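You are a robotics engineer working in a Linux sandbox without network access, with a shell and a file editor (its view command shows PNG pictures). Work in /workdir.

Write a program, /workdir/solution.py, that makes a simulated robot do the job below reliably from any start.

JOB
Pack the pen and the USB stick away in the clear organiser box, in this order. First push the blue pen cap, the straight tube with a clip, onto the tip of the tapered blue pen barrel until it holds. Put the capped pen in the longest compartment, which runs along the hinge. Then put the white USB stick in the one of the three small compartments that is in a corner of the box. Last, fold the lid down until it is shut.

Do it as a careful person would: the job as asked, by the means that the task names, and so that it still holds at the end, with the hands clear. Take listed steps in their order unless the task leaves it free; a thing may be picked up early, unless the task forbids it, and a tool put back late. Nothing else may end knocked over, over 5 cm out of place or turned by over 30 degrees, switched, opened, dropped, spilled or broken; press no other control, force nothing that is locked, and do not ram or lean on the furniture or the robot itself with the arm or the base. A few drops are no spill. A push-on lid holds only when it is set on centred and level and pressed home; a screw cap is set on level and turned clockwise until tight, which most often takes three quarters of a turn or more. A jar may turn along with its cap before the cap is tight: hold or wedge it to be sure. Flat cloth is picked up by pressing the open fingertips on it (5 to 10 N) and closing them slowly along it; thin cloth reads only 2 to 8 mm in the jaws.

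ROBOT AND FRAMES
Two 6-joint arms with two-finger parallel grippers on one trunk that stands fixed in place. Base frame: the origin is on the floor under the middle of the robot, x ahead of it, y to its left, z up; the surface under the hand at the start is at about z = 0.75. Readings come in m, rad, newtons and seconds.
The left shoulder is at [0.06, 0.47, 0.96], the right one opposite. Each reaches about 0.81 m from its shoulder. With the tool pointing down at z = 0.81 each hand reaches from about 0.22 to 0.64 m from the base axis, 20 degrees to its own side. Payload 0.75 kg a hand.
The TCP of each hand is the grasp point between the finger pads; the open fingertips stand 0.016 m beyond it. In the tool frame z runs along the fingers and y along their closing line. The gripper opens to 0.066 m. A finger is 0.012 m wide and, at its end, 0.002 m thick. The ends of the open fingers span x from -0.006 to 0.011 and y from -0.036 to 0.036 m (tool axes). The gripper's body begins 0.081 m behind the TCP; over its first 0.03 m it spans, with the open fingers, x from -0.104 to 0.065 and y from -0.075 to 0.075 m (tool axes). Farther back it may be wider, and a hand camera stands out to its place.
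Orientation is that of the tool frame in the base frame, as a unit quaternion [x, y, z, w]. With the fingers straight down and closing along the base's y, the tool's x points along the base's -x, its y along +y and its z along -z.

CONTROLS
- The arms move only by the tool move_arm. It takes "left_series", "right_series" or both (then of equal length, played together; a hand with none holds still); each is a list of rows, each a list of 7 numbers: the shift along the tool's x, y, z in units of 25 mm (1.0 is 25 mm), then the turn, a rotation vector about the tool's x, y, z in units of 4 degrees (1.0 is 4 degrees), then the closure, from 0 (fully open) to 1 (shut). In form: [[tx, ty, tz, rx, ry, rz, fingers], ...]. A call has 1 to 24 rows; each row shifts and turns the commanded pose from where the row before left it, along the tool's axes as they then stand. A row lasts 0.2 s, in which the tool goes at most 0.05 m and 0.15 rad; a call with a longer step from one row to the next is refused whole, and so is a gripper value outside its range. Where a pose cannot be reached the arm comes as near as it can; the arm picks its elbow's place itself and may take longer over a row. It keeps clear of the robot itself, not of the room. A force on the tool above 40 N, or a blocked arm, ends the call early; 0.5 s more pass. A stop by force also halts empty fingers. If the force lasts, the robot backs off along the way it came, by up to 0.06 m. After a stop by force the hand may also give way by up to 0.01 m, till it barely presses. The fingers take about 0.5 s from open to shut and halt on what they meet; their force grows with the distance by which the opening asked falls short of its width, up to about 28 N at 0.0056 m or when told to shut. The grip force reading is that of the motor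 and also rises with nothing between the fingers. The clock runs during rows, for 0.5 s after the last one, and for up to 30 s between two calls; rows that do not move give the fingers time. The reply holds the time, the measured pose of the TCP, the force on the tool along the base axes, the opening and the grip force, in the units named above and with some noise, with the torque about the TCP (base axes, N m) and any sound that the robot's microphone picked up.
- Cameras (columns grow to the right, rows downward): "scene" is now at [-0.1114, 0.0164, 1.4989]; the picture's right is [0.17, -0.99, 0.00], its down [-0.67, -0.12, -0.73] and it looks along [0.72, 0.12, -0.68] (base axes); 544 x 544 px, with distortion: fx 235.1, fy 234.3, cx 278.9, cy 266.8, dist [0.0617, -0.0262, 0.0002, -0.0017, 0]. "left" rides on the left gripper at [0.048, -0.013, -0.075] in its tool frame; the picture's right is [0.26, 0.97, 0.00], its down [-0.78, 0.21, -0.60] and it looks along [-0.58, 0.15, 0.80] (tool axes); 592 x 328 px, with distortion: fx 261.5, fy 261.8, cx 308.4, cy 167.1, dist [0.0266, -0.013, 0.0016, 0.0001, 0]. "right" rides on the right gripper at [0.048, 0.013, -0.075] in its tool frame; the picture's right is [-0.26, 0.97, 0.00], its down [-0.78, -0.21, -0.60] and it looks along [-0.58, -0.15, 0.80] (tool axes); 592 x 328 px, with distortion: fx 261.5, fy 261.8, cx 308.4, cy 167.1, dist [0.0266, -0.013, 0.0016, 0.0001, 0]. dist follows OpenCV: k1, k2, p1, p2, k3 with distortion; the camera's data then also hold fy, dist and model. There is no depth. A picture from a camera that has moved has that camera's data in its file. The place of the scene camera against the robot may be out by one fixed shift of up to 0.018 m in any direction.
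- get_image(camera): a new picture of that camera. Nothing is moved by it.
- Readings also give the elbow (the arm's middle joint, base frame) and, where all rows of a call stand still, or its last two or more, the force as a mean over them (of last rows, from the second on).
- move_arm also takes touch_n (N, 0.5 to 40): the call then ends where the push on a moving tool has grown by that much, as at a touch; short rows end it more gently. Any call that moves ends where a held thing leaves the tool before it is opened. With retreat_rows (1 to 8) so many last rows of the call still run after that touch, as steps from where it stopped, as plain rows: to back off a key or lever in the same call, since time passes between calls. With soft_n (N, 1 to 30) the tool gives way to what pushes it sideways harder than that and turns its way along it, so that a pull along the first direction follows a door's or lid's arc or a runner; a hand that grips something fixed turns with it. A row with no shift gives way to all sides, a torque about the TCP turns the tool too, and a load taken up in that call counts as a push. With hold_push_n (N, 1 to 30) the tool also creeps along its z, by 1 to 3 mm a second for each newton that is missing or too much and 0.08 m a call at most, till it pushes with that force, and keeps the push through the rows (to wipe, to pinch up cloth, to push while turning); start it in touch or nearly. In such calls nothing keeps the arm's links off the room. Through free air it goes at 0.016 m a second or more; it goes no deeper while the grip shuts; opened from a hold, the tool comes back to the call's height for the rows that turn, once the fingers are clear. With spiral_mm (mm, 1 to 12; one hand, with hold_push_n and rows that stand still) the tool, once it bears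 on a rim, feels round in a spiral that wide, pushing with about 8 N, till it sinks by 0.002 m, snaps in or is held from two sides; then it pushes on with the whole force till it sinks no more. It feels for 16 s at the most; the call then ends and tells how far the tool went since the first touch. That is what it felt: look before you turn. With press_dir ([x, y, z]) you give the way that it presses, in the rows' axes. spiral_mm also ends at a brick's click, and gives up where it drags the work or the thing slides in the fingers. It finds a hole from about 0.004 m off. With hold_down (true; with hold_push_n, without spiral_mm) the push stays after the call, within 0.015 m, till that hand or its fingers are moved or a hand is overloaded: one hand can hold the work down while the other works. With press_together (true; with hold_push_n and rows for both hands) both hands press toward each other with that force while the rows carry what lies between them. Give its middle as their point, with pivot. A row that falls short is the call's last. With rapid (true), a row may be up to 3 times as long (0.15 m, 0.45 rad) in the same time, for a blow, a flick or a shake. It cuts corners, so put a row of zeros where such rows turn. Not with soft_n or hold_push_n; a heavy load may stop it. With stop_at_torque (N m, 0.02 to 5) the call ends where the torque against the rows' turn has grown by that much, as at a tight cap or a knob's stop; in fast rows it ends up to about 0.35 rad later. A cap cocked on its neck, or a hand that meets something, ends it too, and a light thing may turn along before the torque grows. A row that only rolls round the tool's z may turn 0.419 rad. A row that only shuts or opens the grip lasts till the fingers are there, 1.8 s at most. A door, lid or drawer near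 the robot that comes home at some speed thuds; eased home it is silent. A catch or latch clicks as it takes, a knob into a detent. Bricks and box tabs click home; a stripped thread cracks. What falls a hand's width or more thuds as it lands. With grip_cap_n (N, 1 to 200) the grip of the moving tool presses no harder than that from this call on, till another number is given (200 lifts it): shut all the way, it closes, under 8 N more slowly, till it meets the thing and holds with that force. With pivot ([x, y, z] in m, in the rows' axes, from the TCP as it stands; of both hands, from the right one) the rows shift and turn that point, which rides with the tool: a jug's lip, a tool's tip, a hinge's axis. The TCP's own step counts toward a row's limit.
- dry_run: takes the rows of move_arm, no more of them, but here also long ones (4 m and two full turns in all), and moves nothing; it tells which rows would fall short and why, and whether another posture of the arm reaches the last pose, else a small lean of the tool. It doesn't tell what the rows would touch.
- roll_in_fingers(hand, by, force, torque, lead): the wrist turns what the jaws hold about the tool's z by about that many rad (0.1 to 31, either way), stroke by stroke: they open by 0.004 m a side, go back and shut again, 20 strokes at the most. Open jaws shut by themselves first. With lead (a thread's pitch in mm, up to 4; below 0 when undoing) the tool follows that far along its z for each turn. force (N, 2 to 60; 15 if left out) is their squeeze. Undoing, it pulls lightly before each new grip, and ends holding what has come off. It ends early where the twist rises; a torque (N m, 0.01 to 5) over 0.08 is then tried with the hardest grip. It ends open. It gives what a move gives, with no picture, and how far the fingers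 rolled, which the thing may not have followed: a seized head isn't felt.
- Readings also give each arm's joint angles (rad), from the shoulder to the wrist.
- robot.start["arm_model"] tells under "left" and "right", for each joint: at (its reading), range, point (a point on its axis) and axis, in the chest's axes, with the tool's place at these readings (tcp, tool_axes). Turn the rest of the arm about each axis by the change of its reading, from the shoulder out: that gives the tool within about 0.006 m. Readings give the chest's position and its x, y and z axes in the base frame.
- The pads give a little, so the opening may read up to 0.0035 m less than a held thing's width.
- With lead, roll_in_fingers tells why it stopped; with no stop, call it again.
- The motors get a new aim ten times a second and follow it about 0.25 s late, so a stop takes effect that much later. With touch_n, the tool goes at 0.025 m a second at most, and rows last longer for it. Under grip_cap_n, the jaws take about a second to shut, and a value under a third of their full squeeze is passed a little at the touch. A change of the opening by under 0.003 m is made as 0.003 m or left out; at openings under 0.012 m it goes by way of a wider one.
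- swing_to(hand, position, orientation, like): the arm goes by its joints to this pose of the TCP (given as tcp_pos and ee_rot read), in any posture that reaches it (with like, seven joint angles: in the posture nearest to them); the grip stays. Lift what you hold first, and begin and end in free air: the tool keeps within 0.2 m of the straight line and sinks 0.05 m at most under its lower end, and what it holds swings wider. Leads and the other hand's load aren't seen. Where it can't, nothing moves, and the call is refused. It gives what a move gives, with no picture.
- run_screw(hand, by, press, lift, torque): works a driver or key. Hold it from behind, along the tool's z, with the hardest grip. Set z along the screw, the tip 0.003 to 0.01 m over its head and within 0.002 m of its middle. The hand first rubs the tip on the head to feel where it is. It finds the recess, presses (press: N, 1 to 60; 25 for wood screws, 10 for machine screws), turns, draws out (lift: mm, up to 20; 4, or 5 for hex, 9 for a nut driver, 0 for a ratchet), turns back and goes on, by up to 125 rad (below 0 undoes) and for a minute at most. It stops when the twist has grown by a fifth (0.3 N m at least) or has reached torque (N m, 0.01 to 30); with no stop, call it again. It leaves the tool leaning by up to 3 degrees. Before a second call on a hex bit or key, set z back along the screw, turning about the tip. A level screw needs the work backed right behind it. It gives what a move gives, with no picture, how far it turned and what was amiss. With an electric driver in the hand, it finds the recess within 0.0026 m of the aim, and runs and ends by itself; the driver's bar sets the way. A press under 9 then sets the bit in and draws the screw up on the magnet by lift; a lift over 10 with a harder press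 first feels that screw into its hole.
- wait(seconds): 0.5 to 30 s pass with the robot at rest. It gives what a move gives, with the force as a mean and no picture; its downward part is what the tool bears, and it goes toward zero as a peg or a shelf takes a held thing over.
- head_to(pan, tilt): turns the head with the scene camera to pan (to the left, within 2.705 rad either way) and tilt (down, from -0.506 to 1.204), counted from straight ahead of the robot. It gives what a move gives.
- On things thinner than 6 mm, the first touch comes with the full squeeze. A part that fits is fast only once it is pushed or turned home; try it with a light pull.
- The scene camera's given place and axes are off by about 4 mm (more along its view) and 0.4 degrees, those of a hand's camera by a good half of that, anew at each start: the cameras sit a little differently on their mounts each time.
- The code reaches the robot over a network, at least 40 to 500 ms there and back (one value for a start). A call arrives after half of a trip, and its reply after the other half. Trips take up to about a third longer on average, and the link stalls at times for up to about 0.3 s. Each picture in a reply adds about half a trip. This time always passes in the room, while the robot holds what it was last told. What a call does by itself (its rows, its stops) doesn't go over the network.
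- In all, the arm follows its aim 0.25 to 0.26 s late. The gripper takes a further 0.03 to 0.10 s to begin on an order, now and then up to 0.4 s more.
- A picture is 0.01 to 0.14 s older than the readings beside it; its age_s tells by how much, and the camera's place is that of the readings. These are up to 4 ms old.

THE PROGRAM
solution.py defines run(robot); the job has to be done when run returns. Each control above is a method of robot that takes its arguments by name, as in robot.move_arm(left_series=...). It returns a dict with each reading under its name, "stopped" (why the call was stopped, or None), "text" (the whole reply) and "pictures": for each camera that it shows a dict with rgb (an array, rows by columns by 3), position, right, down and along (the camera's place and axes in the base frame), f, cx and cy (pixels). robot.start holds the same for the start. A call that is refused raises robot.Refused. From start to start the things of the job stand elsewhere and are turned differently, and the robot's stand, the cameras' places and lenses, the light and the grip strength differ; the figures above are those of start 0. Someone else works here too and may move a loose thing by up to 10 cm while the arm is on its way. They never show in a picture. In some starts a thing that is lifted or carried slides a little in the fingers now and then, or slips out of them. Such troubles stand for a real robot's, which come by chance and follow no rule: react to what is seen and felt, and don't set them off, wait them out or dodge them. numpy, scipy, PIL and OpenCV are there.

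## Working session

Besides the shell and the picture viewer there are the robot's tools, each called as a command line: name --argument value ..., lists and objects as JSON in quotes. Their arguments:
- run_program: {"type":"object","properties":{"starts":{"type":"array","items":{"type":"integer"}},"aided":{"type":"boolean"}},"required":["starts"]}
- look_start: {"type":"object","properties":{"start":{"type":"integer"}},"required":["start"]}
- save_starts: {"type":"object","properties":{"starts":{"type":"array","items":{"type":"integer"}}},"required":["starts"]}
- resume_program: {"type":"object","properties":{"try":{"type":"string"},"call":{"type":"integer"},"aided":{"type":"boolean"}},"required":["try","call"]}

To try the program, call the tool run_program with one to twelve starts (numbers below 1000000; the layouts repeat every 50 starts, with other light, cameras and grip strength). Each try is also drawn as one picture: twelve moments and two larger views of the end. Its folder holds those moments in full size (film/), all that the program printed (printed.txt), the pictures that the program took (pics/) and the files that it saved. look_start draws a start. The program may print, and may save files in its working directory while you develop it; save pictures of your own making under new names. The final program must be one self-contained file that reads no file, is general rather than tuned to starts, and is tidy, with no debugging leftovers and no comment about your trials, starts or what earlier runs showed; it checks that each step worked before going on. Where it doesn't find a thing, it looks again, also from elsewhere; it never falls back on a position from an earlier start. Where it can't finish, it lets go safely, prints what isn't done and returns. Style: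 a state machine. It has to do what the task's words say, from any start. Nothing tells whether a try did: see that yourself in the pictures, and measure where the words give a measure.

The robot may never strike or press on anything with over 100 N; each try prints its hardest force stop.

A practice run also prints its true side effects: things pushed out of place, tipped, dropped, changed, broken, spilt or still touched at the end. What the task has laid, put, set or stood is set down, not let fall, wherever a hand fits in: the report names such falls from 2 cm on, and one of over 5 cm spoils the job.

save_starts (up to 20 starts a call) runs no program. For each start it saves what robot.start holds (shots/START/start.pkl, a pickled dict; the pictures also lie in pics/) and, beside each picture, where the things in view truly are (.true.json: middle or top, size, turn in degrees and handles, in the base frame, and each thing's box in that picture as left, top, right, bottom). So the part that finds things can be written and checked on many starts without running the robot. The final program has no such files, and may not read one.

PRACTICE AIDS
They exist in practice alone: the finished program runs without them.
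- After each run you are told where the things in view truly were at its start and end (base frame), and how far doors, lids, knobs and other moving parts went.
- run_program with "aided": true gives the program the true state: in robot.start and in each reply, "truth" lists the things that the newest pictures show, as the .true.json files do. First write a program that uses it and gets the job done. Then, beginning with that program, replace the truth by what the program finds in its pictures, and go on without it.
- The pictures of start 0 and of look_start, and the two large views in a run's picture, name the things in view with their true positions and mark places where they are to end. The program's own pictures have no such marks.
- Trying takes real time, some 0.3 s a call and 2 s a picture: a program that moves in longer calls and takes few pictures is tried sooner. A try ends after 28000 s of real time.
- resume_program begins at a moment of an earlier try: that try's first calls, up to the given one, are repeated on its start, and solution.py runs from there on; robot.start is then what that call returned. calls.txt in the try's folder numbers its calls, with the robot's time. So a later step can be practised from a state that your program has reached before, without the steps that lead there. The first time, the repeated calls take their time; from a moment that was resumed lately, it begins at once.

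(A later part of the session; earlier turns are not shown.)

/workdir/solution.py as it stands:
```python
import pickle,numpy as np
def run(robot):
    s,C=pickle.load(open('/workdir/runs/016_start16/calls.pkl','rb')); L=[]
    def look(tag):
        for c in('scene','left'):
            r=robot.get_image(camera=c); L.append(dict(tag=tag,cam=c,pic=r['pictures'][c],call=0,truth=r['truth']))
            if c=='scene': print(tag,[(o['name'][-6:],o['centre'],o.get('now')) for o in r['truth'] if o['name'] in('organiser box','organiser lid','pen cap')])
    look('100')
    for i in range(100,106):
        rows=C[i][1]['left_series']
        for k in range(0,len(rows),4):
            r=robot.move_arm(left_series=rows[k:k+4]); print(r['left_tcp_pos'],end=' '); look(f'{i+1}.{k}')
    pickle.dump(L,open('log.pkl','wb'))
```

```bash
cd /workdir; cat src/e_plan.py src/e_zcap.py
```

```text
# ---------------------------------------------------------------- choosing poses and routes

PLAY = 0.014  # how much wider than a piece the fingers are opened to take it
LET_GO = 0.007  # and to let go of it in a compartment
STRADDLE = 0.056  # the opening that takes the lid's edge loosely between the fingers


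def parked(arm):
    """Joint readings that keep the hand high at its own side; the wrist's roll stays as it is."""
    return np.r_[arm.joints_for(hand_pose((0.27, 0.3 * arm.side, 1.05), 180))[:5], arm.q[5]]


def route(room, arm, end):
    """Joint readings from where the arm is to the end, bent toward the parked pose as far as needed."""
    parts = np.linspace(0, 1, 41)[:, None]
    straight = arm.q + parts * (end - arm.q)
    bend = np.minimum(1, 1.3 * np.sin(math.pi * parts)) * (parked(arm) - straight) * [1, 1, 1, 1, 1, 0]
    points, best = arm.points, None
    for share in (0, 0.1, 0.2, 0.35, 0.6, 1):
        path = straight + share * bend
        clouds = [carry(arm.pose_at(q, arm.error), points) for q in path]
        rooms = np.array([(room.clearance(cloud), cloud[:, 2].min() - TABLE - 0.012) for cloud in clouds])
        margin = (rooms.min(0) - np.minimum(np.minimum(rooms[0], rooms[-1]) - 0.002, 0.018)).min()
        if best is None or margin > best[0]:
            best = (margin, path)
        if margin >= 0:
            break
    return best[1]


def first_feasible(room, arm, options, points, least):
    """Of (cost, poses) options, the cheapest whose poses are in reach and have that much clearance."""
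    for cost, poses in sorted(options, key=lambda option: option[0]):
        if all(room.clearance(carry(pose, points)) >= least for pose in poses) and arm.path_through(poses):
            return poses
    return None


def aimed(arm, hand, target, direction, distance):
    """The hand, shifted till its camera has the target at that direction and distance."""
    return shifted(hand, target - carry(hand @ arm.mount, unit(direction) * distance))


def plan_look(room, arm, target, distance=0.2):
    """A pose from which the hand's camera looks down on the target between the open fingers."""
    options, now = [], bearing(arm.pose[:3, 0])
    for heading, roll, pitch, far in itertools.product(range(0, 360, 20), range(-39, 40, 13), (-7, 8, 23, 38, 53), (0, 0.05)):
        hand = aimed(arm, hand_pose((0, 0, 0), heading, roll, pitch), target, (0, -0.235, 1), distance + far)
        eye = carry(hand, arm.mount[:3, 3])
        slant = math.degrees(math.acos(unit(eye - target)[2]))
        if slant < 32:
            hidden = room.hides(eye, target + np.array([[0.03, 0, 0], [-0.03, 0, 0], [0, 0.03, 0], [0, -0.03, 0]])).sum()
            options.append((slant + 10 * hidden + 200 * far + abs((heading - now + 180) % 360 - 180) / 30, [hand]))
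    poses = first_feasible(room, arm, options, hand_points(FULL_OPENING), 0.015)
    return None if poses is None else poses[0]


def plan_take(room, arm, piece, lying, turns):
    """The hand's poses above a lying piece and on it, with tool x at one of the turns from its head."""
    options, spot = [], carry(lying, (piece.grip_at, 0, 0))
    points = hand_points(piece.width + PLAY)
    for turned, roll, pitch in itertools.product(turns, (0, -7, 7), range(-30, 31, 10)):
        hand = hand_pose(spot, bearing(lying[:3, 0]) + turned, roll, pitch)
        hand = backed(hand, (TABLE + 0.0003 - carry(hand, points)[:, 2].min()) / -hand[2, 2])
        above = hand @ frame((max(0.0, piece.length / 2 - 0.022), 0, -0.065))
        tight = max(0.0, 0.012 - room.clearance(carry(hand, points)))
        if room.clearance(carry(above, hand_points(FULL_OPENING))) > 0.004:
            options.append((2 * abs(roll) + abs(pitch) + 0.3 * pitch + 3000 * tight, [above, backed(hand, 0.025), hand]))
    return first_feasible(room, arm, options, points, 0.0)


def lowered(hand, points, height):
    return shifted(hand, UP * (height - carry(hand, points)[:, 2].min()))


def plan_stow(room, arm, piece, grip, compartment, start):
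    """The cost, and the hand's poses from above the rim down to where it lets go in the compartment."""
    points, options = hand_points(piece.width + LET_GO, piece, grip), []
    low, high = compartment
    if piece.is_round:
        turns = itertools.product((90, -90), (0, -6, 6), (-32, -28, -24, -20, 20, 24, 28, 32))
        places = list(itertools.product(np.arange(low[0] + 0.051, high[0] - 0.015, 0.003),
                                        np.linspace(low[1] + 0.075, high[1] - 0.075, 3)))
    else:
        turns = itertools.product((90, -90), range(-20, 21, 5), (0, -5, 5))
        places = compartment.mean(0) + list(itertools.product((-0.003, 0, 0.003), (-0.004, 0, 0.004)))
    for heading, tilt, roll in turns:
        lying = room.box @ frame(rotation=spin("z", heading) @ spin("y", tilt) @ spin("x", roll))
        centred = lowered(lying @ np.linalg.inv(grip), points, TABLE + FLOOR)
        swing = np.linalg.norm(gap(start, centred)[3:])
        for place, height in itertools.product(places, (0.003, 0.008)):
            hand = shifted(centred, room.box[:3, :3] @ [*place, height])
            above = backed(hand, (RIM + 0.015) / -hand[2, 2])
            stretch = max(math.dist(backed(pose, 0.2)[:3, 3], arm.chain.points[1]) for pose in (hand, above))
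            if stretch < 0.6 and hand[2, 2] < -0.7:
                tight = max(0.0, 0.007 - room.clearance(carry(hand, points)))
                cost = 4000 * tight + 1000 * height + 0.5 * abs(tilt) + 0.1 * abs(roll) + 2 * swing
                options.append((cost + 300 * max(0.0, stretch - 0.57), [above, between(above, hand, 0.5), hand]))
    poses = first_feasible(room, arm, options, points, -0.001)
    return None if poses is None else (next(cost for cost, option in options if option is poses), poses)


def plan_fold(room, arm):
    """Poses that straddle the lid's free edge beside the latch, lead it down on the lower finger, and slip out."""
    angles = np.linspace(room.lid, 5.5, 28)
    for steep, y, way in itertools.product((30, 37, 45), (0.1, 0.125), (1, -1)):
        poses = []
        for angle in angles:
            lean, depth = (np.interp(angle, (5.5, 86), ends) for ends in ((54, steep), (0.018, 0.042)))
            tip = carry(lid_frame(room.box, angle), (-0.007, y * arm.side, LID_LENGTH - depth))
            hand = hand_pose(tip, bearing(room.box[:3, 0]) + 90 * way, -way * lean)
            poses.append(hand @ frame((0, way * STRADDLE / 2, -TIP)))
        poses = [backed(poses[0], 0.07), *poses, shifted(poses[-1], -0.04 * room.box[:3, 0])]
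        if arm.path_through(poses):
            return poses
    return None


def plan_press(room, arm):
    """Poses that bring the shut fingertips down onto the shut lid, near its free edge and beside the latch."""
    options = [(abs(turned) / 10 + abs(roll), [backed(hand, TIP + 0.05), backed(hand, TIP)])
               for turned, roll in itertools.product(range(-180, 180, 30), (0, -15, 15))
               for hand in [hand_pose(carry(room.box, (-0.065, 0.035 - 0.08 * (arm.side < 0), SHUT_HEIGHT)),
                                      bearing(arm.pose[:3, 0]) + turned, roll)]]
    return first_feasible(room, arm, options, BODY, 0.01)


# ---------------------------------------------------------------- capping the pen

class Capping:
    """The left hand holds the cap still, mouth forward; the right hand brings the barrel to it.

    The hands lean apart at right angles, so each one's camera shows what the other's can't.
    A depth is how far the barrel's tip is past the cap's mouth.
    """

    CAP_ROLL, BARREL_ROLL = -28, -64
    SEATED = 0.026
    ABREAST = (0.024, 0.026)  # depth and distance aside at which both cameras see both pieces

    def __init__(self, rig, room):
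        self.rig, (self.left, self.right) = rig, rig.arms
        self.offset = np.zeros(3)
        stages = [(0.0, 0.06), self.ABREAST, (-0.015, 0.026), (-0.015,), (self.SEATED + 0.01,)]
        for z, x, y in itertools.product(np.arange(0.82, 0.9, 0.015), (0.28, 0.265, 0.3), (0.04, 0.0)):
            self.cap = frame((x - CAP.length / 2, y, z), spin("x", self.CAP_ROLL))
            hands = [self.cap_hand()], [self.barrel_hand(self.cap_hand(), *stage) for stage in stages]
            if all(first_feasible(room, arm, [(0, poses)], arm.points, 0.012) for arm, poses in zip(rig.arms, hands)):
                print("DBG mouth", x, y, z)
                return
        raise Setback("there is no room to join the pen")

    def cap_hand(self):
        return self.cap @ np.linalg.inv(self.left.grip)

    def barrel_hand(self, cap_hand, depth, aside=0.0):
        barrel = frame(((CAP.length + BARREL.length) / 2 - depth, 0, 0),
                       spin("z", 180) @ spin("x", self.CAP_ROLL + self.BARREL_ROLL))
        barrel = shifted(barrel, aside * unit(barrel[:3, 2] - UP))
        return shifted(cap_hand @ self.left.grip @ barrel @ np.linalg.inv(self.right.grip), -self.offset)

    @staticmethod
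    def tip(barrel_in_cap):
        """The depth of the barrel's tip, and how far it is off the cap's axis."""
        x, y, z = carry(barrel_in_cap, (BARREL.length / 2, 0, 0))
        return CAP.length / 2 - x, math.hypot(y, z)

    def tip_as_read(self):
        barrel = shifted(self.right.pose @ self.right.grip, self.offset)
        return self.tip(np.linalg.inv(self.left.pose @ self.left.grip) @ barrel)

    def bring(self, depth, aside=0.0, **how):
        self.rig.line({self.right: self.barrel_hand(self.left.pose, depth, aside)}, **how)
        print("DBG bring", depth, aside, np.round(self.tip_as_read(), 4))
        for arm in self.rig.arms:
            arm.check_hold()

    def fit(self):
        fit = PairFit([self.rig.look(arm) for arm in self.rig.arms], self.offset)
        print("DBG fit", (fit.x[:13] * 1000).round(1), list(fit.supports.values()), np.round(self.tip(fit.second_in_first), 4))
        return fit

    def measure(self):
        """Learn how the pieces sit in the fingers; if that moves the hands much, look once more."""
        for _ in range(3):
            self.rig.line({self.left: self.cap_hand()}, step=0.01, within=0.003)
            self.bring(*self.ABREAST, step=0.01, within=0.003)
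            fit = self.fit()
            if min(fit.supports.values()) < 15:
                raise Setback("the pieces can't be made out in the fingers")
            change = max(np.abs(carry(grip - arm.grip, arm.held.body())).max()
                         for arm, grip in zip(self.rig.arms, fit.grips))
            (self.left.grip, self.right.grip), self.offset = fit.grips, fit.offset
            if change < 0.003:
                return

    def enter(self):
        self.bring(-0.013, self.ABREAST[1], step=0.01)
        self.bring(-0.013, step=0.01)
        self.bring(-0.004, step=0.003, within=0.0008)
        self.bring(0.003, step=0.002, within=0.0012, free=False)
        self.bring(0.014, step=0.002, free=False)
        depth, off_axis = self.tip(self.fit().second_in_first)
        if depth < 0.004 or off_axis > 0.005:
            raise Setback("the tip missed the cap's mouth")

    def press_home(self):
        rig, left, right = self.rig, self.left, self.right
        rig.sounds.clear()
        self.bring(self.SEATED - 0.002, step=0.002, free=False)
        still = left.pose
        mouth, axis = carry(still @ left.grip, (CAP.length / 2, 0, 0)), (still @ left.grip)[:3, 0]
        for force in range(6, 27, 2):
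            depth = self.tip_as_read()[0]
            if rig.heard("snap") or depth > self.SEATED + 0.01:
                break
            rig.press({left: still, right: self.barrel_hand(still, depth)}, mouth, {left: force * axis, right: -force * axis})
            print("DBG press", force, np.round(self.tip_as_read(), 4), left.force, right.force)
        rig.press({left: left.pose, right: right.pose}, mouth, {left: axis, right: -axis})
        if not rig.heard("snap") or rig.heard("pop"):
            raise Setback("the cap did not snap on")

    def withdraw(self):
        axis = (self.left.pose @ self.left.grip)[:3, 0]
        self.rig.line({self.right: shifted(self.right.pose, (self.tip_as_read()[0] + 0.015) * axis)}, step=0.005, free=False)
```

```bash
cd /workdir; cat src/f_job.py; cat rec.py; cat mk.sh
```

```text
# ---------------------------------------------------------------- the job

class State(enum.Enum):
    SURVEY = "measure the box"
    TAKE_CAP = "pick up the cap"
    TAKE_BARREL = "pick up the barrel"
    JOIN = "push the cap onto the barrel"
    TAKE_PEN = "pick up the capped pen"
    STOW_PEN = "put the pen in the long compartment"
    TAKE_STICK = "pick up the USB stick"
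    STOW_STICK = "put the USB stick in the corner compartment"
    FOLD_LID = "fold the lid down"
    TRY_LID = "make sure that the lid is shut"
    DONE = "finish"


# Heading, roll and pitch of the left hand for its pictures of the box; the right hand mirrors them.
SURVEY_TURNS = [(225, 30, 40), (180, 30, -10), (135, 0, -10), (90, 0, -10), (45, -30, 40)]
ATTEMPTS = 8


class Job:
    """The state machine. Each state does one step and checks it; what is known then picks the next."""

    def __init__(self, robot):
        self.rig = Rig(robot)
        self.left, self.right = self.arms = self.rig.arms
        self.room = None
        self.done = set()
        self.setbacks = dict.fromkeys(State, 0)
        self.steps = {
            State.SURVEY: self.survey,
            State.TAKE_CAP: lambda: self.take(CAP, [self.left], [0]),
            State.TAKE_BARREL: lambda: self.take(BARREL, [self.right], [0]),
            State.JOIN: self.join,
            State.TAKE_PEN: lambda: self.take(PEN, self.arms, [0, 180], LONG_COMPARTMENT),
            State.STOW_PEN: lambda: self.stow(PEN, LONG_COMPARTMENT),
            State.TAKE_STICK: lambda: self.take(STICK, self.arms, [0, 180], CORNER_COMPARTMENT),
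            State.STOW_STICK: lambda: self.stow(STICK, CORNER_COMPARTMENT),
            State.FOLD_LID: self.fold_lid,
            State.TRY_LID: self.try_lid,
        }

    def next_state(self):
        if State.SURVEY not in self.done:
            return State.SURVEY
        if State.JOIN not in self.done:
            if self.left.held is not CAP:
                return State.TAKE_CAP
            return State.JOIN if self.right.held is BARREL else State.TAKE_BARREL
        if State.STOW_PEN not in self.done:
            return State.STOW_PEN if self.holder(PEN) else State.TAKE_PEN
        if State.STOW_STICK not in self.done:
            return State.STOW_STICK if self.holder(STICK) else State.TAKE_STICK
        return next((state for state in (State.FOLD_LID, State.TRY_LID) if state not in self.done), State.DONE)

    def run(self):
        while (state := self.next_state()) is not State.DONE:
            print(f"Next: {state.value}.")
            try:
                self.steps[state]()
                self.done.add(state)
            except Setback as setback:
                print(f"Setback: {setback}.")
                self.setbacks[state] += 1
                self.recover()
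                if self.setbacks[state] >= ATTEMPTS:
                    return self.give_up()
        print("Done: the capped pen and the USB stick are in their compartments and the lid is shut.")

    # ------------------------------------------------------------ moving about

    def holder(self, piece):
        return next((arm for arm in self.arms if arm.held is piece), None)

    def other(self, arm):
        return self.right if arm is self.left else self.left

    def go(self, arm, pose):
        end = arm.joints_for(pose)
        if end is None:
            raise Setback(f"the {arm.name} arm can't reach {pose[:3, 3].round(3)}")
        self.rig.travel({arm: route(self.room, arm, end)})

    def stand_aside(self, arm):
        """Out of the other hand's way and out of the scene camera's view; low, with a piece in hand."""
        end = parked(arm)
        if arm.held:
            options = [(abs(turned) + 500 * abs(y - 0.3), [hand_pose((0.25, y * arm.side, TABLE + 0.055),
                                                                       bearing(arm.pose[:3, 0]) + turned)])
                       for y in (0.3, 0.26) for turned in (0, 30, -30)]
            poses = first_feasible(self.room, arm, options, arm.points, 0.01)
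            end = end if poses is None else arm.joints_for(poses[0])
        if np.abs(end - arm.q).max() > 0.08:
            self.rig.travel({arm: route(self.room, arm, end)})

    def draw_back(self, arm):
        """Back along the fingers till the hand is free of the table and the box."""
        for distance in np.arange(0.03, 0.11, 0.02):
            pose = backed(arm.pose, distance)
            if self.room.clearance(carry(pose, arm.points)) > 0.012:
                break
        self.rig.line({arm: pose}, step=0.012, free=False)

    def recover(self):
        """After a setback: see what is still held, and free both hands."""
        self.rig.take(self.rig.robot.wait(seconds=1))
        if self.rig.heard("pop") and not self.holder(PEN):
            self.done.discard(State.JOIN)
        for arm in self.arms if self.room else ():
            arm.still_holds()
            if np.abs(parked(arm) - arm.q).max() > 0.15:
                with contextlib.suppress(Setback):
                    self.draw_back(arm)
        for arm in self.arms if self.room else ():
            with contextlib.suppress(Setback):
                self.stand_aside(arm)
            arm.still_holds()

    def give_up(self):
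        for arm in self.arms if self.room else ():
            with contextlib.suppress(Setback):
                if arm.still_holds():
                    self.put_down(arm)
                self.stand_aside(arm)
        missing = [state.value for state in (State.JOIN, State.STOW_PEN, State.STOW_STICK, State.FOLD_LID, State.TRY_LID)
                   if state not in self.done]
        print("Not done: " + "; ".join(missing) + ".")

    # ------------------------------------------------------------ looking

    def survey(self):
        """Find the box, then calibrate arms and cameras on pictures of it from many sides."""
        rig, attempt = self.rig, self.setbacks[State.SURVEY]
        rig.travel({arm: np.linspace(arm.q, parked(arm), 11) for arm in self.arms})
        rig.take(rig.robot.head_to(pan=0.35 * ((attempt + 1) % 3 - 1), tilt=0.9 - 0.05 * attempt))
        views = [rig.look()]
        place, support = find_box(views[0])
        if support < 55:
            raise Setback("the box is not to be seen")
        self.room = Room(place, 90)
        for arm in self.arms:
            target = carry(self.room.box, (-0.01, 0.015 * (arm.side - 1), RIM))
            for heading, roll, pitch in SURVEY_TURNS:
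                hand = hand_pose((0, 0, 0), heading * arm.side, roll * arm.side, pitch)
                options = [(k, [shifted(aimed(arm, hand, target, (0, 0.1, 1), 0.33), [-0.02 * k, 0.02 * k * arm.side, 0])])
                           for k in range(4)]
                poses = first_feasible(self.room, arm, options, arm.points, 0.05)
                if poses:
                    self.go(arm, poses[0])
                    views.append(rig.look(arm))
            self.stand_aside(arm)
        for spread in (9, 6, 3):
            box, supports = flat_frame(*place), []
            for view in views[1:]:
                view.pose = camera_pose(view, view.arm.error)
                supports.append(aim_at_box(view, box, spread).support(box))
            fitting = [view for view, support in zip(views[1:], supports) if support > max(60, 0.65 * max(supports))]
            place, supports = rig.calibrate(views[:1] + fitting, place)
            print("DBG cal", place, supports)
        if min(sum(view.arm is arm for view in fitting) for arm in self.arms) < 3 or np.median(supports) < 80:
            raise Setback("the pictures of the box don't agree")
        print("DBG lid", lid_angle(views[0], flat_frame(*place)))
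        self.room = Room(place, lid_angle(views[0], flat_frame(*place))[0])

    def check_box(self):
        """Look whether the box is still in its place, and return the picture."""
        view = self.rig.look()
        place, support = refit_box(view, self.room.place)
        print("DBG box", place - self.room.place, support)
        if support < 45:
            for arm in self.arms:
                self.stand_aside(arm)
            view = self.rig.look()
            place, support = find_box(view)
            if support < 55:
                raise Setback("the box is not to be seen")
        if np.linalg.norm((place - self.room.place) * [1, 1, 0.12]) > 0.005:
            self.room = Room(place, self.room.lid)
        return view

    def patches_near(self, view, piece, place):
        return sorted(find_patches(view, piece, place - 0.15, place + 0.15, self.room), key=lambda p: p.misfit(piece))

    def locate(self, piece, arms):
        """The pose of a lying piece: sought where the scene camera hints at it, then where that camera can't see."""
        for arm in self.arms:
            self.stand_aside(arm)
        hints = find_patches(self.check_box(), piece, (0.17, -0.55), (0.66, 0.55), self.room)
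        hints.sort(key=lambda p: p.misfit(piece) + 10 * min(math.dist(p.centre, arm.chain.points[1]) for arm in arms))
        print("DBG hints", [(p.centre[:2].round(3), round(p.misfit(piece), 1)) for p in hints])
        places = [patch.centre for patch in hints if patch.misfit(piece) < 3.5][:4]
        places += [np.array([x, y, TABLE]) for x, y in ((0.2, 0.0), (0.2, 0.2), (0.2, -0.2))]
        places += [carry(self.room.box, (x, y, 0)) for x, y in ((0, -0.1), (0, 0.1), (0, -0.25), (0, 0.25))]
        return self.search(piece, arms, places)

    def search(self, piece, arms, places):
        """The pose of a lying piece, from a hand picture taken right above it. Tries the places in turn."""
        seen = []
        while places and len(seen) < 14:
            place = places.pop(0)
            if any(math.dist(place, earlier) < 0.015 for earlier in seen):
                continue
            seen.append(place)
            view = self.look_at(place, arms)
            for patch in reversed(self.patches_near(view, piece, place) if view else []):
                print("DBG patch", patch.centre, round(patch.length, 4), round(patch.girth, 4), round(patch.misfit(piece), 2))
                if math.dist(patch.centre, place) > 0.025:
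                    if patch.misfit(piece) < 1.3:
                        places.insert(0, patch.centre)
                    elif patch.misfit(piece) < 4:
                        places.append(patch.centre)
                elif patch.misfit(piece) < 1 and patch.misfit(piece) <= min(patch.misfit(kind) for kind in (CAP, BARREL)):
                    return lying_pose(view, piece, patch)
        raise Setback(f"the {piece.name} is not to be found")

    def look_at(self, place, arms):
        """A picture from above the place by a free hand, one of these arms' if it can be."""
        for arm in sorted(self.arms, key=lambda arm: (arm not in arms, math.dist(place, arm.chain.points[1]))):
            pose = plan_look(self.room, arm, place)
            if pose is not None:
                if arm.held:
                    self.stand_aside(self.other(arm))
                    self.put_down(arm)
                self.stand_aside(self.other(arm))
                if arm.closure:
                    self.rig.fingers(arm, FULL_OPENING)
                self.go(arm, pose)
                return self.rig.look(arm)
        return None

    # ------------------------------------------------------------ taking and putting down

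    def take(self, piece, arms, turns, compartment=None):
        """Pick the piece up; if it lies badly for these arms, move it to a better place first."""
        lying = self.locate(piece, arms)
        print("DBG lying", lying[:3, 3], bearing(lying[:3, 0]))
        if compartment is not None and self.lies_in(compartment, piece, lying):
            self.done.add(State.STOW_PEN if piece is PEN else State.STOW_STICK)
            return
        plans = []
        for arm, turned in itertools.product(arms, turns):
            poses = plan_take(self.room, arm, piece, lying, [turned])
            if poses and compartment is None:
                plans.append((0, arm, poses))
            elif poses:
                onward = plan_stow(self.room, arm, piece, np.linalg.inv(poses[-1]) @ lying, compartment, poses[-1])
                if onward:
                    plans.append((onward[0] + 20 * math.acos(min(1.0, -poses[-1][2, 2])), arm, poses))
        if plans:
            self.pick_up(*min(plans, key=lambda plan: plan[0])[1:], piece, lying)
            return
        for arm in sorted(self.arms, key=lambda arm: math.dist(lying[:3, 3], arm.chain.points[1])):
            poses = plan_take(self.room, arm, piece, lying, [0, 180])
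            if poses:
                if arm.held:
                    self.stand_aside(self.other(arm))
                    self.put_down(arm)
                self.pick_up(arm, poses, piece, lying)
                self.put_down(arm)
                raise Setback(f"the {piece.name} had to be laid elsewhere first")
        raise Setback(f"the {piece.name} lies where the fingers can't get at it")

    def lies_in(self, compartment, piece, lying):
        ends = carry(np.linalg.inv(self.room.box) @ lying, np.outer((-0.4, 0.4), (piece.length, 0, 0)))[:, :2]
        return bool(np.all((ends > compartment[0]) & (ends < compartment[1])))

    def pick_up(self, arm, poses, piece, lying):
        rig = self.rig
        above, near, on = poses
        self.stand_aside(self.other(arm))
        if arm.closure:
            rig.fingers(arm, FULL_OPENING)
        self.go(arm, above)
        patches = self.patches_near(rig.look(arm), piece, lying[:3, 3])
        shifts = [carry(np.linalg.inv(lying), patch.centre)[:2] - (piece.span.mean(), 0)
                  for patch in patches if abs(patch.axis @ lying[:3, 0]) > 0.98]
        print("DBG again", np.round(shifts, 4), [round(p.misfit(piece), 2) for p in patches])
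        if not any(np.all(np.abs(shift) < (0.007, 0.004)) for shift in shifts):
            raise Setback(f"the {piece.name} is no longer where it was")
        rig.fingers(arm, piece.width + PLAY)
        rig.line({arm: near})
        rig.line({arm: backed(on, 0.006)}, step=0.008, within=0.0015)
        self.touch_down(arm, on)
        print("DBG on", (gap(on, arm.pose) * 1000).round(1))
        along = (np.linalg.inv(arm.pose) @ lying)[0, 3]
        rig.fingers(arm, 0)
        print("DBG opening", arm.opening, arm.squeeze)
        arm.held, arm.grip = piece, np.linalg.inv(on) @ lying
        arm.grip[:2, 3] = along, 0
        if not arm.still_holds():
            rig.fingers(arm, piece.width + PLAY)
            raise Setback(f"the fingers missed the {piece.name}")
        self.draw_back(arm)
        arm.check_hold()
        rig.look(arm)  # DBG

    def touch_down(self, arm, on):
        """Feel for the table with the fingertips; what it shows corrects the arm's height."""
        self.rig.line({arm: on}, step=0.003, free=False)
        self.rig.press({arm: on}, on[:3, 3], {arm: -5 * UP})
        height = arm.pose[2, 3] - on[2, 3]
        print("DBG touch", (gap(on, arm.pose) * 1000).round(1), arm.force)
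        if height > 0.006:
            raise Setback("the fingertips came down on something")
        arm.error[8] -= height
        self.rig.line({arm: on}, within=0.001, free=False)

    def set_down(self, arm, poses):
        """Lower the piece from the first pose to the last, let go, and come up the same way."""
        rig, piece = self.rig, arm.held
        rig.line({arm: poses[0]}, within=0.0015)
        arm.check_hold()
        rig.line({arm: poses[-1]}, step=0.006, within=0.0015, free=False)
        print("DBG down", (gap(poses[-1], arm.pose) * 1000).round(1), arm.force)
        arm.check_hold()
        if arm.pose[2, 3] - poses[-1][2, 3] > 0.008:
            raise Setback(f"something is in the way of the {piece.name}")
        lying = arm.pose @ arm.grip
        rig.fingers(arm, arm.opening + LET_GO)
        arm.held = None
        rig.line({arm: poses[0]}, step=0.008, free=False)
        return lying

    def put_down(self, arm):
        """Lay the piece on a free spot before the box, in reach of both arms and with its head to the other piece."""
        piece, view = arm.held, self.rig.look()
        others = [patch.centre for kind in (CAP, STICK)
                  for patch in find_patches(view, kind, (0.2, -0.3), (0.45, 0.3), self.room)]
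        options = []
        for x, y, turned in itertools.product((0.24, 0.27), np.arange(-0.12, 0.17, 0.03), (0, 30, -30, 60, -60, 180)):
            lying = frame((x, y, TABLE), spin("z", (0 if piece is CAP else 180) + turned))
            hand = lowered(lying @ np.linalg.inv(arm.grip), arm.points, TABLE + 0.002)
            crowded = sum(max(0.0, 0.09 - math.dist(other, lying[:3, 3])) for other in others)
            options.append((abs(y - (0.12 if piece is CAP else -0.03)) + 10 * crowded + abs(turned) / 300,
                            [backed(hand, 0.05), hand]))
        poses = first_feasible(self.room, arm, options, hand_points(piece.width + LET_GO, piece, arm.grip), 0.008)
        if poses is None:
            raise Setback(f"there is no place to lay the {piece.name}")
        self.go(arm, poses[0])
        self.set_down(arm, poses)

    def stow(self, piece, compartment):
        """Lay the held piece in the compartment, and look that it is there."""
        arm = self.holder(piece)
        self.stand_aside(self.other(arm))
        self.check_box()
        plan = plan_stow(self.room, arm, piece, arm.grip, compartment, arm.pose)
        if plan is None:
            self.put_down(arm)
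            raise Setback(f"the {piece.name} doesn't go in as it is held")
        print("DBG stow", arm.name, plan[0], self.room.clearance(carry(plan[1][-1], hand_points(piece.width + LET_GO, piece, arm.grip))))
        self.go(arm, plan[1][0])
        arm.check_hold()
        print("DBG above", [(p - self.room.place, s) for p, s in (refit_box(self.rig.look(a), self.room.place) for a in (None, arm))])
        place = self.set_down(arm, plan[1])[:3, 3]
        around = [place + shift for shift in 0.02 * np.array([[0, 0, 0], [-1, 0, 0], [0, -1, 0], [0, 1, 0]])]
        if not self.lies_in(compartment, piece, self.search(piece, [arm], around)):
            raise Setback(f"the {piece.name} is not in its compartment")

    # ------------------------------------------------------------ capping the pen

    def join(self):
        """Hold the pieces side by side to measure them, slide them together and press till the cap snaps."""
        left, right = self.arms
        if self.setbacks[State.JOIN] % 3 == 2:
            for arm in self.arms:
                self.put_down(arm)
                self.stand_aside(arm)
            raise Setback("cap and barrel were laid down to be taken anew")
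        capping = Capping(self.rig, self.room)
        self.go(right, capping.barrel_hand(capping.cap_hand(), 0.0, 0.06))
        self.go(left, capping.cap_hand())
        capping.measure()
        try:
            capping.enter()
            capping.press_home()
        except Setback:
            with contextlib.suppress(Setback):
                capping.withdraw()
            raise
        self.done.add(State.JOIN)
        self.hand_over()

    def hand_over(self):
        """Leave the capped pen to the hand that can best lay it in the box."""
        grips = {self.left: self.left.grip @ np.linalg.inv(CAP_IN_PEN),
                 self.right: self.right.grip @ np.linalg.inv(BARREL_IN_PEN)}
        plans = {arm: plan_stow(self.room, arm, PEN, grips[arm], LONG_COMPARTMENT, arm.pose) for arm in self.arms}
        print("DBG plans", [plan and plan[0] for plan in plans.values()])
        keeper = min(self.arms, key=lambda arm: plans[arm][0] if plans[arm] else math.inf)
        giver = self.other(keeper)
        self.rig.fingers(giver, 0.035)
        keeper.held, keeper.grip, giver.held = PEN, grips[keeper], None
        self.rig.line({giver: backed(giver.pose, 0.06)}, step=0.012, free=False)
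        keeper.check_hold()

    # ------------------------------------------------------------ the lid

    def fold_lid(self):
        """Take the lid's edge loosely between the fingers, lead it down, and slip the lower finger out."""
        rig = self.rig
        for arm in self.arms:
            self.stand_aside(arm)
        angle, score = lid_angle(self.check_box(), self.room.box)
        print("DBG lid", angle, score)
        if score > UPRIGHT:
            self.room = Room(self.room.place, angle)
        edge = carry(lid_frame(self.room.box, self.room.lid), (0, 0, LID_LENGTH))
        for arm in sorted(self.arms, key=lambda arm: math.dist(edge, arm.chain.points[1])):
            poses = plan_fold(self.room, arm)
            if poses:
                break
        else:
            raise Setback("the lid is out of reach")
        rig.fingers(arm, STRADDLE)
        self.go(arm, poses[0])
        rig.line({arm: poses[0]}, within=0.002)
        print("DBG above", [(p - self.room.place, s) for p, s in (refit_box(self.rig.look(a), self.room.place) for a in (None, arm))])
        rig.line({arm: poses[1]}, step=0.01, free=False)
        rig.play({arm: arm.path_through(poses[2:-4], arm.q)}, free=False)
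        rig.line({arm: poses[-2]}, step=0.004, within=0.002, free=False)
        print("DBG fold", (gap(poses[-2], arm.pose) * 1000).round(1), arm.force)
        rig.line({arm: poses[-1]}, step=0.003, free=False)
        rig.line({arm: shifted(arm.pose, 0.07 * UP)})
        self.stand_aside(arm)

    def try_lid(self):
        """See that the lid no longer stands, and feel with the fingertips that it lies on the box."""
        rig = self.rig
        angle, score = lid_angle(self.check_box(), self.room.box)
        print("DBG lid", angle, score)
        if score > UPRIGHT:
            self.done.discard(State.FOLD_LID)
            raise Setback("the lid still stands")
        plans = [(arm, plan_press(self.room, arm)) for arm in self.arms]
        arm, (above, on) = next(((arm, poses) for arm, poses in plans if poses), (None, (None, None)))
        if arm is None:
            raise Setback("the lid is out of reach")
        rig.fingers(arm, 0.004)
        self.go(arm, above)
        rig.line({arm: backed(on, 0.008)}, step=0.01, within=0.002)
        rig.line({arm: backed(on, -0.003)}, step=0.003, free=False)
        rig.press({arm: backed(on, -0.003)}, on[:3, 3], {arm: -8 * UP})
        height = arm.pose[2, 3] - on[2, 3]
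        print("DBG on lid", (gap(on, arm.pose) * 1000).round(1), arm.force)
        rig.line({arm: above}, step=0.01, free=False)
        self.stand_aside(arm)
        if abs(height) > 0.005:
            if height < 0:
                self.done.discard(State.FOLD_LID)
            raise Setback("the lid is not shut")


def run(robot):
    Job(robot).run()

# ---- development recorder ----
import pickle as _pk, builtins as _bi, traceback as _tb
LOG=[]; CALLS=[]; _out=[]; TAG=['']
def print(*a,**k):
    if str(a[0]).startswith('Next'): TAG[0]=a[0][6:26]
    _out.append('[%d] '%len(CALLS)+' '.join(str(x) for x in a))
class _Rec:
    def __init__(s,r):
        s._r=r; s.start=r.start; s.Refused=r.Refused; s._old=[]
        if 'RESUME' in globals():
            s.start,s._old=_pk.load(open('/workdir/runs/%s/calls.pkl'%RESUME[0],'rb')); s._old=s._old[:RESUME[1]]
            s._pics=_pk.load(open('/workdir/runs/%s/log.pkl'%RESUME[0],'rb'))
        s._last=s.start
    def _call(s,n,k):
        i=len(CALLS)
        if i>=len(s._old): return getattr(s._r,n)(**k)
        assert s._old[i][0]==n,(i,n,s._old[i][0])
        if 'refused' in s._old[i][2]: raise s.Refused(s._old[i][2]['refused'])
        return dict(s._old[i][2],pictures={l['cam']:l['pic'] for l in s._pics if l['call']==i+1})
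    def __getattr__(s,n):
        def g(**k):
            try: r=s._call(n,k)
            except s._r.Refused as e:
                CALLS.append((n,k,{'refused':str(e)})); print('REFUSED',n,e); raise
            CALLS.append((n,k,{a:b for a,b in r.items() if a!='pictures'}))
            if r.get('stopped'): print('STOPPED',r['stopped'])
            for line in r.get('text','').split('\n'):
                if not line.startswith(('t:','left_','right_','chest','head','left joints','right joints','taken')): print('TEXT',line)
            if 't' in r: s._last=r
            for c,p in r.get('pictures',{}).items():
                LOG.append(dict(tag=TAG[0],cam=c,pic=p,call=len(CALLS),read={a:b for a,b in s._last.items() if a not in('pictures','text')},truth=r.get('truth')))
            return r
        return g
_look=Rig.look
def _look2(self,arm=None):
    v=_look(self,arm); LOG[-1].update(pose=v.pose,hand=getattr(v,'hand',None)); return v
Rig.look=_look2
_run=run
def run(robot):
    np.set_printoptions(suppress=True,precision=4,linewidth=200)
    rec=_Rec(robot)
    try: _run(rec)
    except Exception: print(_tb.format_exc()); _bi.print(_tb.format_exc()[-600:])
    finally:
        _pk.dump(LOG,open('log.pkl','wb')); _pk.dump((rec.start,CALLS),open('calls.pkl','wb')); open('out.txt','w').write('\n'.join(_out)+'\n')
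        _bi.print('\n'.join([l for l in _out if 'DBG' not in l and 'Next' not in l])[-500:])
#!/bin/bash
cd /workdir; cat src/*.py "$@" rec.py > solution.py; python3 -m py_compile solution.py && wc -l solution.py
```

```bash
cd /workdir; cat fr.py; echo ------; cat fr5.py; echo -----; cat sh.py; echo ----; cat tr.py; echo; cat cal.py; cat mont.py; ls runs | tail -30
```

```text
from off import *
def series(run):
    start,C=pickle.load(open(f'runs/{run}/calls.pkl','rb'))
    arms={n:Arm(n,start) for n in('left','right')}; aim={n:None for n in arms}; out=[]
    for i,(n,k,r) in enumerate(C):
        if 'left_tcp_pos' not in r: continue
        for name,a in arms.items():
            q0=a.q.copy(); a.read(r); path=None
            if n=='swing_to' and k['hand']==name:
                aim[name]=a.chain.solve(frame(k['position'],Rotation.from_quat(k['orientation']).as_matrix()),a.q); path=[aim[name]]
            elif n=='move_arm' and name+'_series' in k and aim[name] is not None:
                path=[aim[name]]; P=a.chain.pose(aim[name])
                for row in k[name+'_series']:
                    P=P@frame(np.array(row[:3])*.025,turn(np.radians(np.array(row[3:6])*4))); path.append(a.chain.solve(P,path[-1]))
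                aim[name]=path[-1]
            if r.get('stopped'): aim[name]=None
            if path is not None and aim[name] is not None: out.append(dict(run=run,call=i+1,arm=name,q0=q0,q=a.q.copy(),path=np.array(path),force=a.force,t=r['t']))
    return out
if __name__=='__main__':
    import os
    D=sum([series(r) for r in sorted(os.listdir('runs')) if r[:3] in sys.argv[1:]],[])
    pickle.dump(D,open('fr.pkl','wb')); print(len(D))
    for d in D:
        if d['run']=='016_start16' and d['arm']=='left' and 90<d['call']<107: print(d['call'],len(d['path'])-1,'daim',mm(d['path'][-1]-d['path'][0]),'dq',mm(d['q']-d['q0']),'lead',mm(d['path'][-1]-d['q']))
------
from fr2 import *
import collections
SAG=np.array([0,52,20,78,39,0])*1e-3; H=np.array([2.8,4.6,7,2.4,3.8,3.7])*1e-3; HG=np.array([0,32,0,0,0,0])*1e-3
R=collections.defaultdict(list)
for d in D:
    if len(d['path'])<3: continue
    v=d['path'][-1]-d['path'][-2]; dq=d['q']-d['q0']
    if not all(abs(v[j])>.001 and abs(dq[j])>.01 and v[j]*dq[j]>0 for j in(1,2)): continue
    g=levers(d)[2]; r=d['path'][-1]-d['q']-SAG*g-np.sign(v)*(H+HG*abs(g))*(abs(v)>5e-4)-.045*v
    c=arms[d['arm']].chain; P=c.pose(d['q']); e=-c.jacobian(d['q'],P[:3,3])@r
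    w=unit(carry(P,(0,0,-.2))-c.points[1]); ew=-c.jacobian(d['q'],carry(P,(0,0,-.2)))[:3,:3]@r[:3]
    R[d['run'],d['arm']].append([d['t'],d['q'][2],*e[:3]*1000,*e[3:]*1000,ew@w*1000])
A=np.vstack(list(R.values())); print('std',A[:,2:].std(0),'mean',A[:,2:].mean(0))
for lo,hi in((.3,1),(1,1.4),(1.4,1.8),(1.8,2.6)):
    m=(A[:,1]>lo)&(A[:,1]<hi); print(lo,m.sum(),np.median(A[m,2:],0).round(1),(np.subtract(*np.percentile(A[m,2:],[84,16],axis=0))/2).round(1))
for k,v in list(R.items())[:24]:
    v=np.array(v); print(k[0][-7:],k[1][0],*[np.median(p[:,2:5],0).round(1) for p in np.array_split(v,3)])
-----
import sys,pickle
run=sys.argv[1]; a=int(sys.argv[2]) if len(sys.argv)>2 else 0; b=int(sys.argv[3]) if len(sys.argv)>3 else 10**6
L=pickle.load(open(f'runs/{run}/log.pkl','rb'))
rows=[(l['call'],0,f"<{i}{l['cam'][0]}>") for i,l in enumerate(L)]; c=0
for line in open(f'runs/{run}/out.txt'):
    if line.startswith('['):
        try: c=int(line[1:line.index(']')])
        except: pass
    if 'stops so far' not in line: rows.append((c,1,line.replace('DBG ','').replace('np.float64','').replace('array','').replace('  ',' ').replace('  ',' ')))
for c,k,t in sorted(rows,key=lambda r:r[:2]):
    if a<=c<=b: print(t,end='')
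----
import pickle,sys
L=pickle.load(open(f'runs/{sys.argv[1]}/log.pkl','rb')); last={}
for i,l in enumerate(L):
    out=[]
    for o in l['truth'] or []:
        n=o['name']
        if n in('organiser lid','organiser box','pen cap','pen barrel','wide USB stick'):
            v=(o.get('centre') if n!='organiser lid' else None,o.get('now',o.get('turn_deg',o.get('turn'))))
            if last.get(n)!=v: out.append((n.split()[-1],*v)); last[n]=v
    if out: print(i,l['cam'][0],l['call'],out)

from off import *
def load(run,n=11):
    L=pickle.load(open(f'runs/{run}/log.pkl','rb')); start,C=pickle.load(open(f'runs/{run}/calls.pkl','rb'))
    class F: pass
    f=F(); f.start=start; rig=Rig(f)
    def view(i):
        l=L[i]; arm={'left':rig.left,'right':rig.right,'scene':None}[l['cam']]
        v=View(l['pic'],arm)
        for a in rig.arms: a.read(l['read'])
        if arm:
            v.q=arm.chain.solve(v.as_read@np.linalg.inv(arm.mount),arm.q); v.hand=arm.pose_at(v.q,arm.error)
        v.pose=camera_pose(v,arm.error if arm else rig.scene_error)
        return v
    views=[view(i) for i in range(n)]
    place,s=find_box(views[0])
    for spread in (9,6,3):
        sup=[]
        for v in views[1:]:
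            v.pose=camera_pose(v,v.arm.error); sup.append(aim_at_box(v,flat_frame(*place),spread).support(flat_frame(*place)))
        place,s2=rig.calibrate(views[:1]+[v for v,s in zip(views[1:],sup) if s>max(60,.65*max(sup))],place)
    return L,C,rig,place,view
import pickle,cv2,numpy as np,sys
def mont(ims,cols,out='v/m.png',scale=1.0,labels=None):
    ims=[cv2.resize(i,None,fx=scale,fy=scale,interpolation=cv2.INTER_CUBIC if scale>1 else cv2.INTER_AREA) for i in ims]
    H=max(i.shape[0] for i in ims); W=max(i.shape[1] for i in ims)
    M=np.zeros((H*((len(ims)+cols-1)//cols),W*cols,3),np.uint8)
    for k,i in enumerate(ims):
        i=i.copy()
        if i.ndim==2: i=np.dstack([i]*3)
        cv2.putText(i,str(labels[k] if labels else k),(4,16),0,0.55,(255,255,0),1,cv2.LINE_AA)
        M[k//cols*H:k//cols*H+i.shape[0],k%cols*W:k%cols*W+i.shape[1]]=i
    cv2.imwrite(out,M[:,:,::-1])
if __name__=='__main__':
    L=pickle.load(open(f'runs/{sys.argv[1]}/log.pkl','rb'))
    idx=eval(sys.argv[2]); idx=[i for i in idx if i<len(L)]
    mont([L[i]['pic']['rgb'] for i in idx],int(sys.argv[3]),scale=float(sys.argv[4]) if len(sys.argv)>4 else 1,labels=[f"{i} {L[i]['cam'][0]} {L[i]['tag']}" for i in idx])
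004_start5
005_start0
006_start9
007_start0
008_start0
009_start0
010_start1
011_start1
012_start1
013_start1
014_start2
014_start3
014_start4
015_start3
015_start4
015_start5
016_start10
016_start11
016_start12
016_start13
016_start14
016_start15
016_start16
016_start17
016_start6
016_start7
016_start8
016_start9
017_start16
replay
```

```bash
cd /workdir; python3 sh.py 016_start6 | grep -v "DBG bring\|DBG press" | sed -n '30,140p' | cut -c1-220
```

```text
[70] bring 0.024 0.026 [0.0231 0.0259]
<21l><22r>[72] fit [ 0.3 -0.1 -0.5 13.4 0.5 -0.1 -0. 0.4 -8.2 -1.4 -3.7 -3.9 0.4] [59, 72, 26, 37] [0.0221 0.0253]
[73] bring -0.013 0.026 [-0.0122 0.0271]
[74] bring -0.013 0.0 [-0.0126 0.0004]
[80] bring -0.004 0.0 [-0.0069 0.0007]
[81] bring 0.003 0.0 [0.0035 0.0003]
[82] bring 0.014 0.0 [0.0148 0.0015]
<23l><24r>[84] fit [-0. -0. 0.1 -6.4 -0.5 -0.1 -0. -0.1 4.7 4.1 -2.9 -3.6 0.2] [59, 67, 28, 23] [0.0129 0.0018]
[85] bring 0.024 0.0 [0.0235 0.0006]
[86] press 6 [0.0279 0.0004] [-0.4 -1.9 0.1] [ 5.7 -1.2 -2. ]
[87] press 8 [0.0278 0.0004] [-10.8 7.5 -3.6] [ 14.3 10.8 -12.1]
[88] press 10 [0.0279 0.0001] [-9.5 -1.4 0.7] [ 2.3 -10.7 7.2]
[89] press 12 [0.0279 0.0014] [-6.4 -3.2 -1. ] [ 7.4 -5.6 -4.2]
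[90] press 14 [0.0282 0.0004] [-20.3 11.1 -2.6] [ 7.3 -7. 5.9]
[91] TEXT heard: snap
[91] press 16 [0.0293 0.0002] [-14.6 5.6 0. ] [15.7 5.3 -7.1]
[92] plans [(20.89313955921596), (22.160869552272835)]
[94] Next: put the pen in the long compartment.
<25s>[96] box [-0.0002 -0.0001 0.0028] 107
[96] stow left 20.894581552053616 0.006104290668496713
<26s><27l>[100] above [(([-0.0001, 0.0006, 0.0048]), 101), (([-0.0001, 0.0001, -0.0004]), 28)]
[105] down [ 1. 0.2 -0. -2.6 2.2 2.4] [ 4.7 -2.6 -6.5]
<28l>[110] patch [0.578 0.0516 0.757 ] 0.0971 0.0132 0.59
[110] Next: pick up the USB stick.
<29s>[112] box [-0.0006 0.  0.0069] 107
[112] hints [(([ 0.32 , -0.063]), 1.5)]
<30r>[115] patch [ 0.4243 -0.0568 0.757 ] 0.027 0.0146 4.32
[115] patch [ 0.317 -0.0675 0.757 ] 0.0489 0.0215 0.35
[115] lying [ 0.3184 -0.0627 0.7555] 73.63534144348283
<31r>[118] again [[-0.0026 -0.0002]] [0.17]
[128] touch [ 0.3 -0.1 1.7 -4.4 1.4 0.6] [5.1 6.5 1.5]
[129] on [ 0.1 -0.2 0.5 -3.3 -0.2 0.6]
[130] opening 0.023 24.1
<32r>[132] Next: put the USB stick in the corner compartment.
<33s>[133] box [-0.0002 0.0002 0.005 ] 92
[133] stow right 17.637972939623236 0.0048630891950350455
<34s><35r>[136] above [(([-0.0004, 0. , -0.0015]), 110), (([-0. , -0.0011, -0.0032]), 29)]
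[138] down [-0.1 -0.9 -0.5 -2. 7.3 -8.6] [-7.5 -6.7 4.8]
<36r>[143] patch [ 0.583 -0.0567 0.757 ] 0.0301 0.0193 3.54
[143] patch [ 0.4657 -0.0694 0.757 ] 0.049 0.0211 0.36
[143] Setback: the USB stick is not in its compartment.
[146] Next: pick up the USB stick.
<37s>[147] box [-0.0003 0.  0.0018] 117
[147] hints []
<38l><39l><40r><41r>[156] patch [ 0.4645 -0.0701 0.757 ] 0.0485 0.0206 0.5
<42r>[158] patch [ 0.4655 -0.0692 0.757 ] 0.0491 0.021 0.37
[158] lying [ 0.4654 -0.0742 0.7555] -92.16565518244012
[158] Setback: the USB stick lies where the fingers can't get at it.
[161] Next: pick up the USB stick.
<43s>[162] box [-0.0006 0.  0.0042] 111
[162] hints [(([0.595, 0.537]), 13.3)]
<44l><45l><46r><47r>[171] patch [ 0.6466 -0.1063 0.757 ] 0.0442 0.0172 1.55
[171] patch [ 0.4644 -0.0701 0.757 ] 0.0485 0.0207 0.49
<48r>[173] patch [ 0.4658 -0.0692 0.757 ] 0.0491 0.0211 0.35
[173] lying [ 0.4657 -0.0742 0.7555] -92.02293094926428
[173] Setback: the USB stick lies where the fingers can't get at it.
[176] Next: pick up the USB stick.
<49s>[177] box [-0.0001 0.0002 0.0006] 115
[177] hints [(([0.578, 0.538]), 7.8)]
<50l><51l><52r><53r>[186] patch [ 0.6471 -0.1055 0.757 ] 0.0282 0.0152 4.09
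[186] patch [ 0.4647 -0.0698 0.757 ] 0.0483 0.0208 0.51
<54r>[188] patch [ 0.4657 -0.0693 0.757 ] 0.0487 0.0212 0.41
[188] lying [ 0.4655 -0.0743 0.7555] -92.19312521717936
[188] Setback: the USB stick lies where the fingers can't get at it.
[191] Next: pick up the USB stick.
<55s>[192] box [-0.0004 0.0001 0.0007] 112
[192] hints [(([0.642, 0.534]), 1.4), (([0.571, 0.536]), 5.6)]
<56l>[194] patch [0.6266 0.5601 0.757 ] 0.0325 0.0185 3.17
[194] patch [0.6603 0.5504 0.757 ] 0.0565 0.0194 1.06
<57l><58l><59r><60r>[204] patch [ 0.6467 -0.1055 0.757 ] 0.0413 0.0169 1.97
[204] patch [ 0.4648 -0.0696 0.757 ] 0.0483 0.0209 0.49
<61r>[206] patch [ 0.4655 -0.0693 0.757 ] 0.0491 0.021 0.37
[206] lying [ 0.4653 -0.0743 0.7555] -92.11761374981087
[206] Setback: the USB stick lies where the fingers can't get at it.
[209] Next: pick up the USB stick.
<62s>[210] box [-0.0002 0.  0.0008] 109
[210] hints [(([0.595, 0.537]), 13.3)]
<63l><64l><65r><66r>[219] patch [ 0.6466 -0.106 0.757 ] 0.0365 0.0163 2.73
[219] patch [ 0.4645 -0.0697 0.757 ] 0.0481 0.0207 0.54
<67r>[221] patch [ 0.4659 -0.069 0.757 ] 0.0487 0.0211 0.41
[221] lying [ 0.4657 -0.074 0.7555] -92.33958294467683
[221] Next: fold the lid down.
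<68s>[223] box [-0.0003 -0.0001 0.0025] 110
[223] lid 88 0.642431055345863
<69s><70l>[233] above [(([-0.0004, -0.0003, -0.0015]), 113), (([ 0.0002, -0.0004, 0.0001]), 36)]
[238] fold [-1.9 0.6 1.8 -2.7 6.6 -5.7] [-6.4 7.6 5.2]
[239] TEXT heard: thud
[241] Next: make sure that the lid is shut.
<71s>[242] box [-0.0029 -0.002 -0.0159] 58
[242] lid 70 0.04501915390174091
[247] on lid [ 0.7 0.9 2.3 2.7 -3.8 0.3] [ 2.7 -1.9 20.2]
[249] Done: the capped pen and the USB stick are in their compartments and the lid is shut.
```

```bash
cd /workdir; python3 tr.py 016_start6 | cut -c1-250; python3 mont.py 016_start6 "[30,35,36,42]" 2 1.3; python3 sh.py 016_start6 0 30 | cut -c1-200 | head -20
```

```text
0 s 5 [('barrel', [0.34, 0.0, 0.756], None), ('stick', [0.319, -0.062, 0.755], None), ('lid', None, 86.0), ('cap', [0.309, 0.15, 0.758], None), ('box', [0.507, 0.07, 0.777], None)]
14 l 41 [('cap', [0.309, 0.15, 0.788], None)]
15 s 43 [('cap', [0.253, 0.298, 0.801], None)]
16 r 45 [('cap', [0.252, 0.299, 0.801], None)]
18 r 62 [('barrel', [0.338, -0.004, 0.781], None), ('cap', [0.253, 0.3, 0.802], None)]
19 l 67 [('barrel', [0.298, 0.013, 0.812], None), ('cap', [0.249, 0.04, 0.82], None)]
20 r 68 [('barrel', [0.298, 0.013, 0.813], None)]
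21 l 71 [('barrel', [0.298, 0.02, 0.809], None), ('cap', [0.249, 0.043, 0.818], None)]
23 l 83 [('barrel', [0.306, 0.045, 0.819], None), ('cap', [0.248, 0.044, 0.819], None)]
24 r 84 [('barrel', [0.305, 0.045, 0.819], None)]
25 s 96 [('barrel', [0.293, 0.044, 0.819], None), ('cap', [0.249, 0.044, 0.819], None)]
26 s 99 [('barrel', [0.538, 0.052, 0.84], None), ('cap', [0.537, 0.095, 0.836], None)]
27 l 100 [('cap', [0.538, 0.095, 0.836], None)]
28 l 110 [('barrel', [0.577, 0.04, 0.759], None), ('cap', [0.578, 0.083, 0.76], None)]
32 r 132 [('stick', [0.317, -0.064, 0.784], None)]
34 s 135 [('stick', [0.456, -0.063, 0.831], None)]
36 r 143 [('stick', [0.467, -0.061, 0.757], None)]
71 s 242 [('lid', None, -0.0)]
[0] Next: measure the box.
<0s><1l><2l><3l><4l><5l><6r><7r><8r><9r><10r>[27] cal [ 0.5071 0.0684 -0.0047] [115, 132, 129, 129, 100, 145, 138, 112, 95, 155]
[27] cal [ 0.5072 0.0683 -0.0043] [115, 132, 133, 131, 99, 153, 137, 112, 139, 93, 155]
[27] cal [ 0.5072 0.0683 -0.0043] [115, 133, 134, 131, 99, 153, 137, 112, 139, 93, 155]
[27] lid (88, (0.6687348236327657))
[27] Next: pick up the cap.
<11s>[28] box [-0.0001 -0.0004 0.0019] 110
[28] hints [(([0.315, 0.148]), 0.4), (([ 0.345, -0.001]), 0.9), (([0.622, 0.534]), 4.7), (([ 0.552, -0.546]), 3.8)]
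<12l>[30] patch [0.3443 0.0009 0.757 ] 0.0534 0.006 2.85
[30] patch [0.3137 0.1484 0.757 ] 0.0486 0.0125 0.24
[30] lying [0.3105 0.1484 0.7568] -0.567731781655237
```

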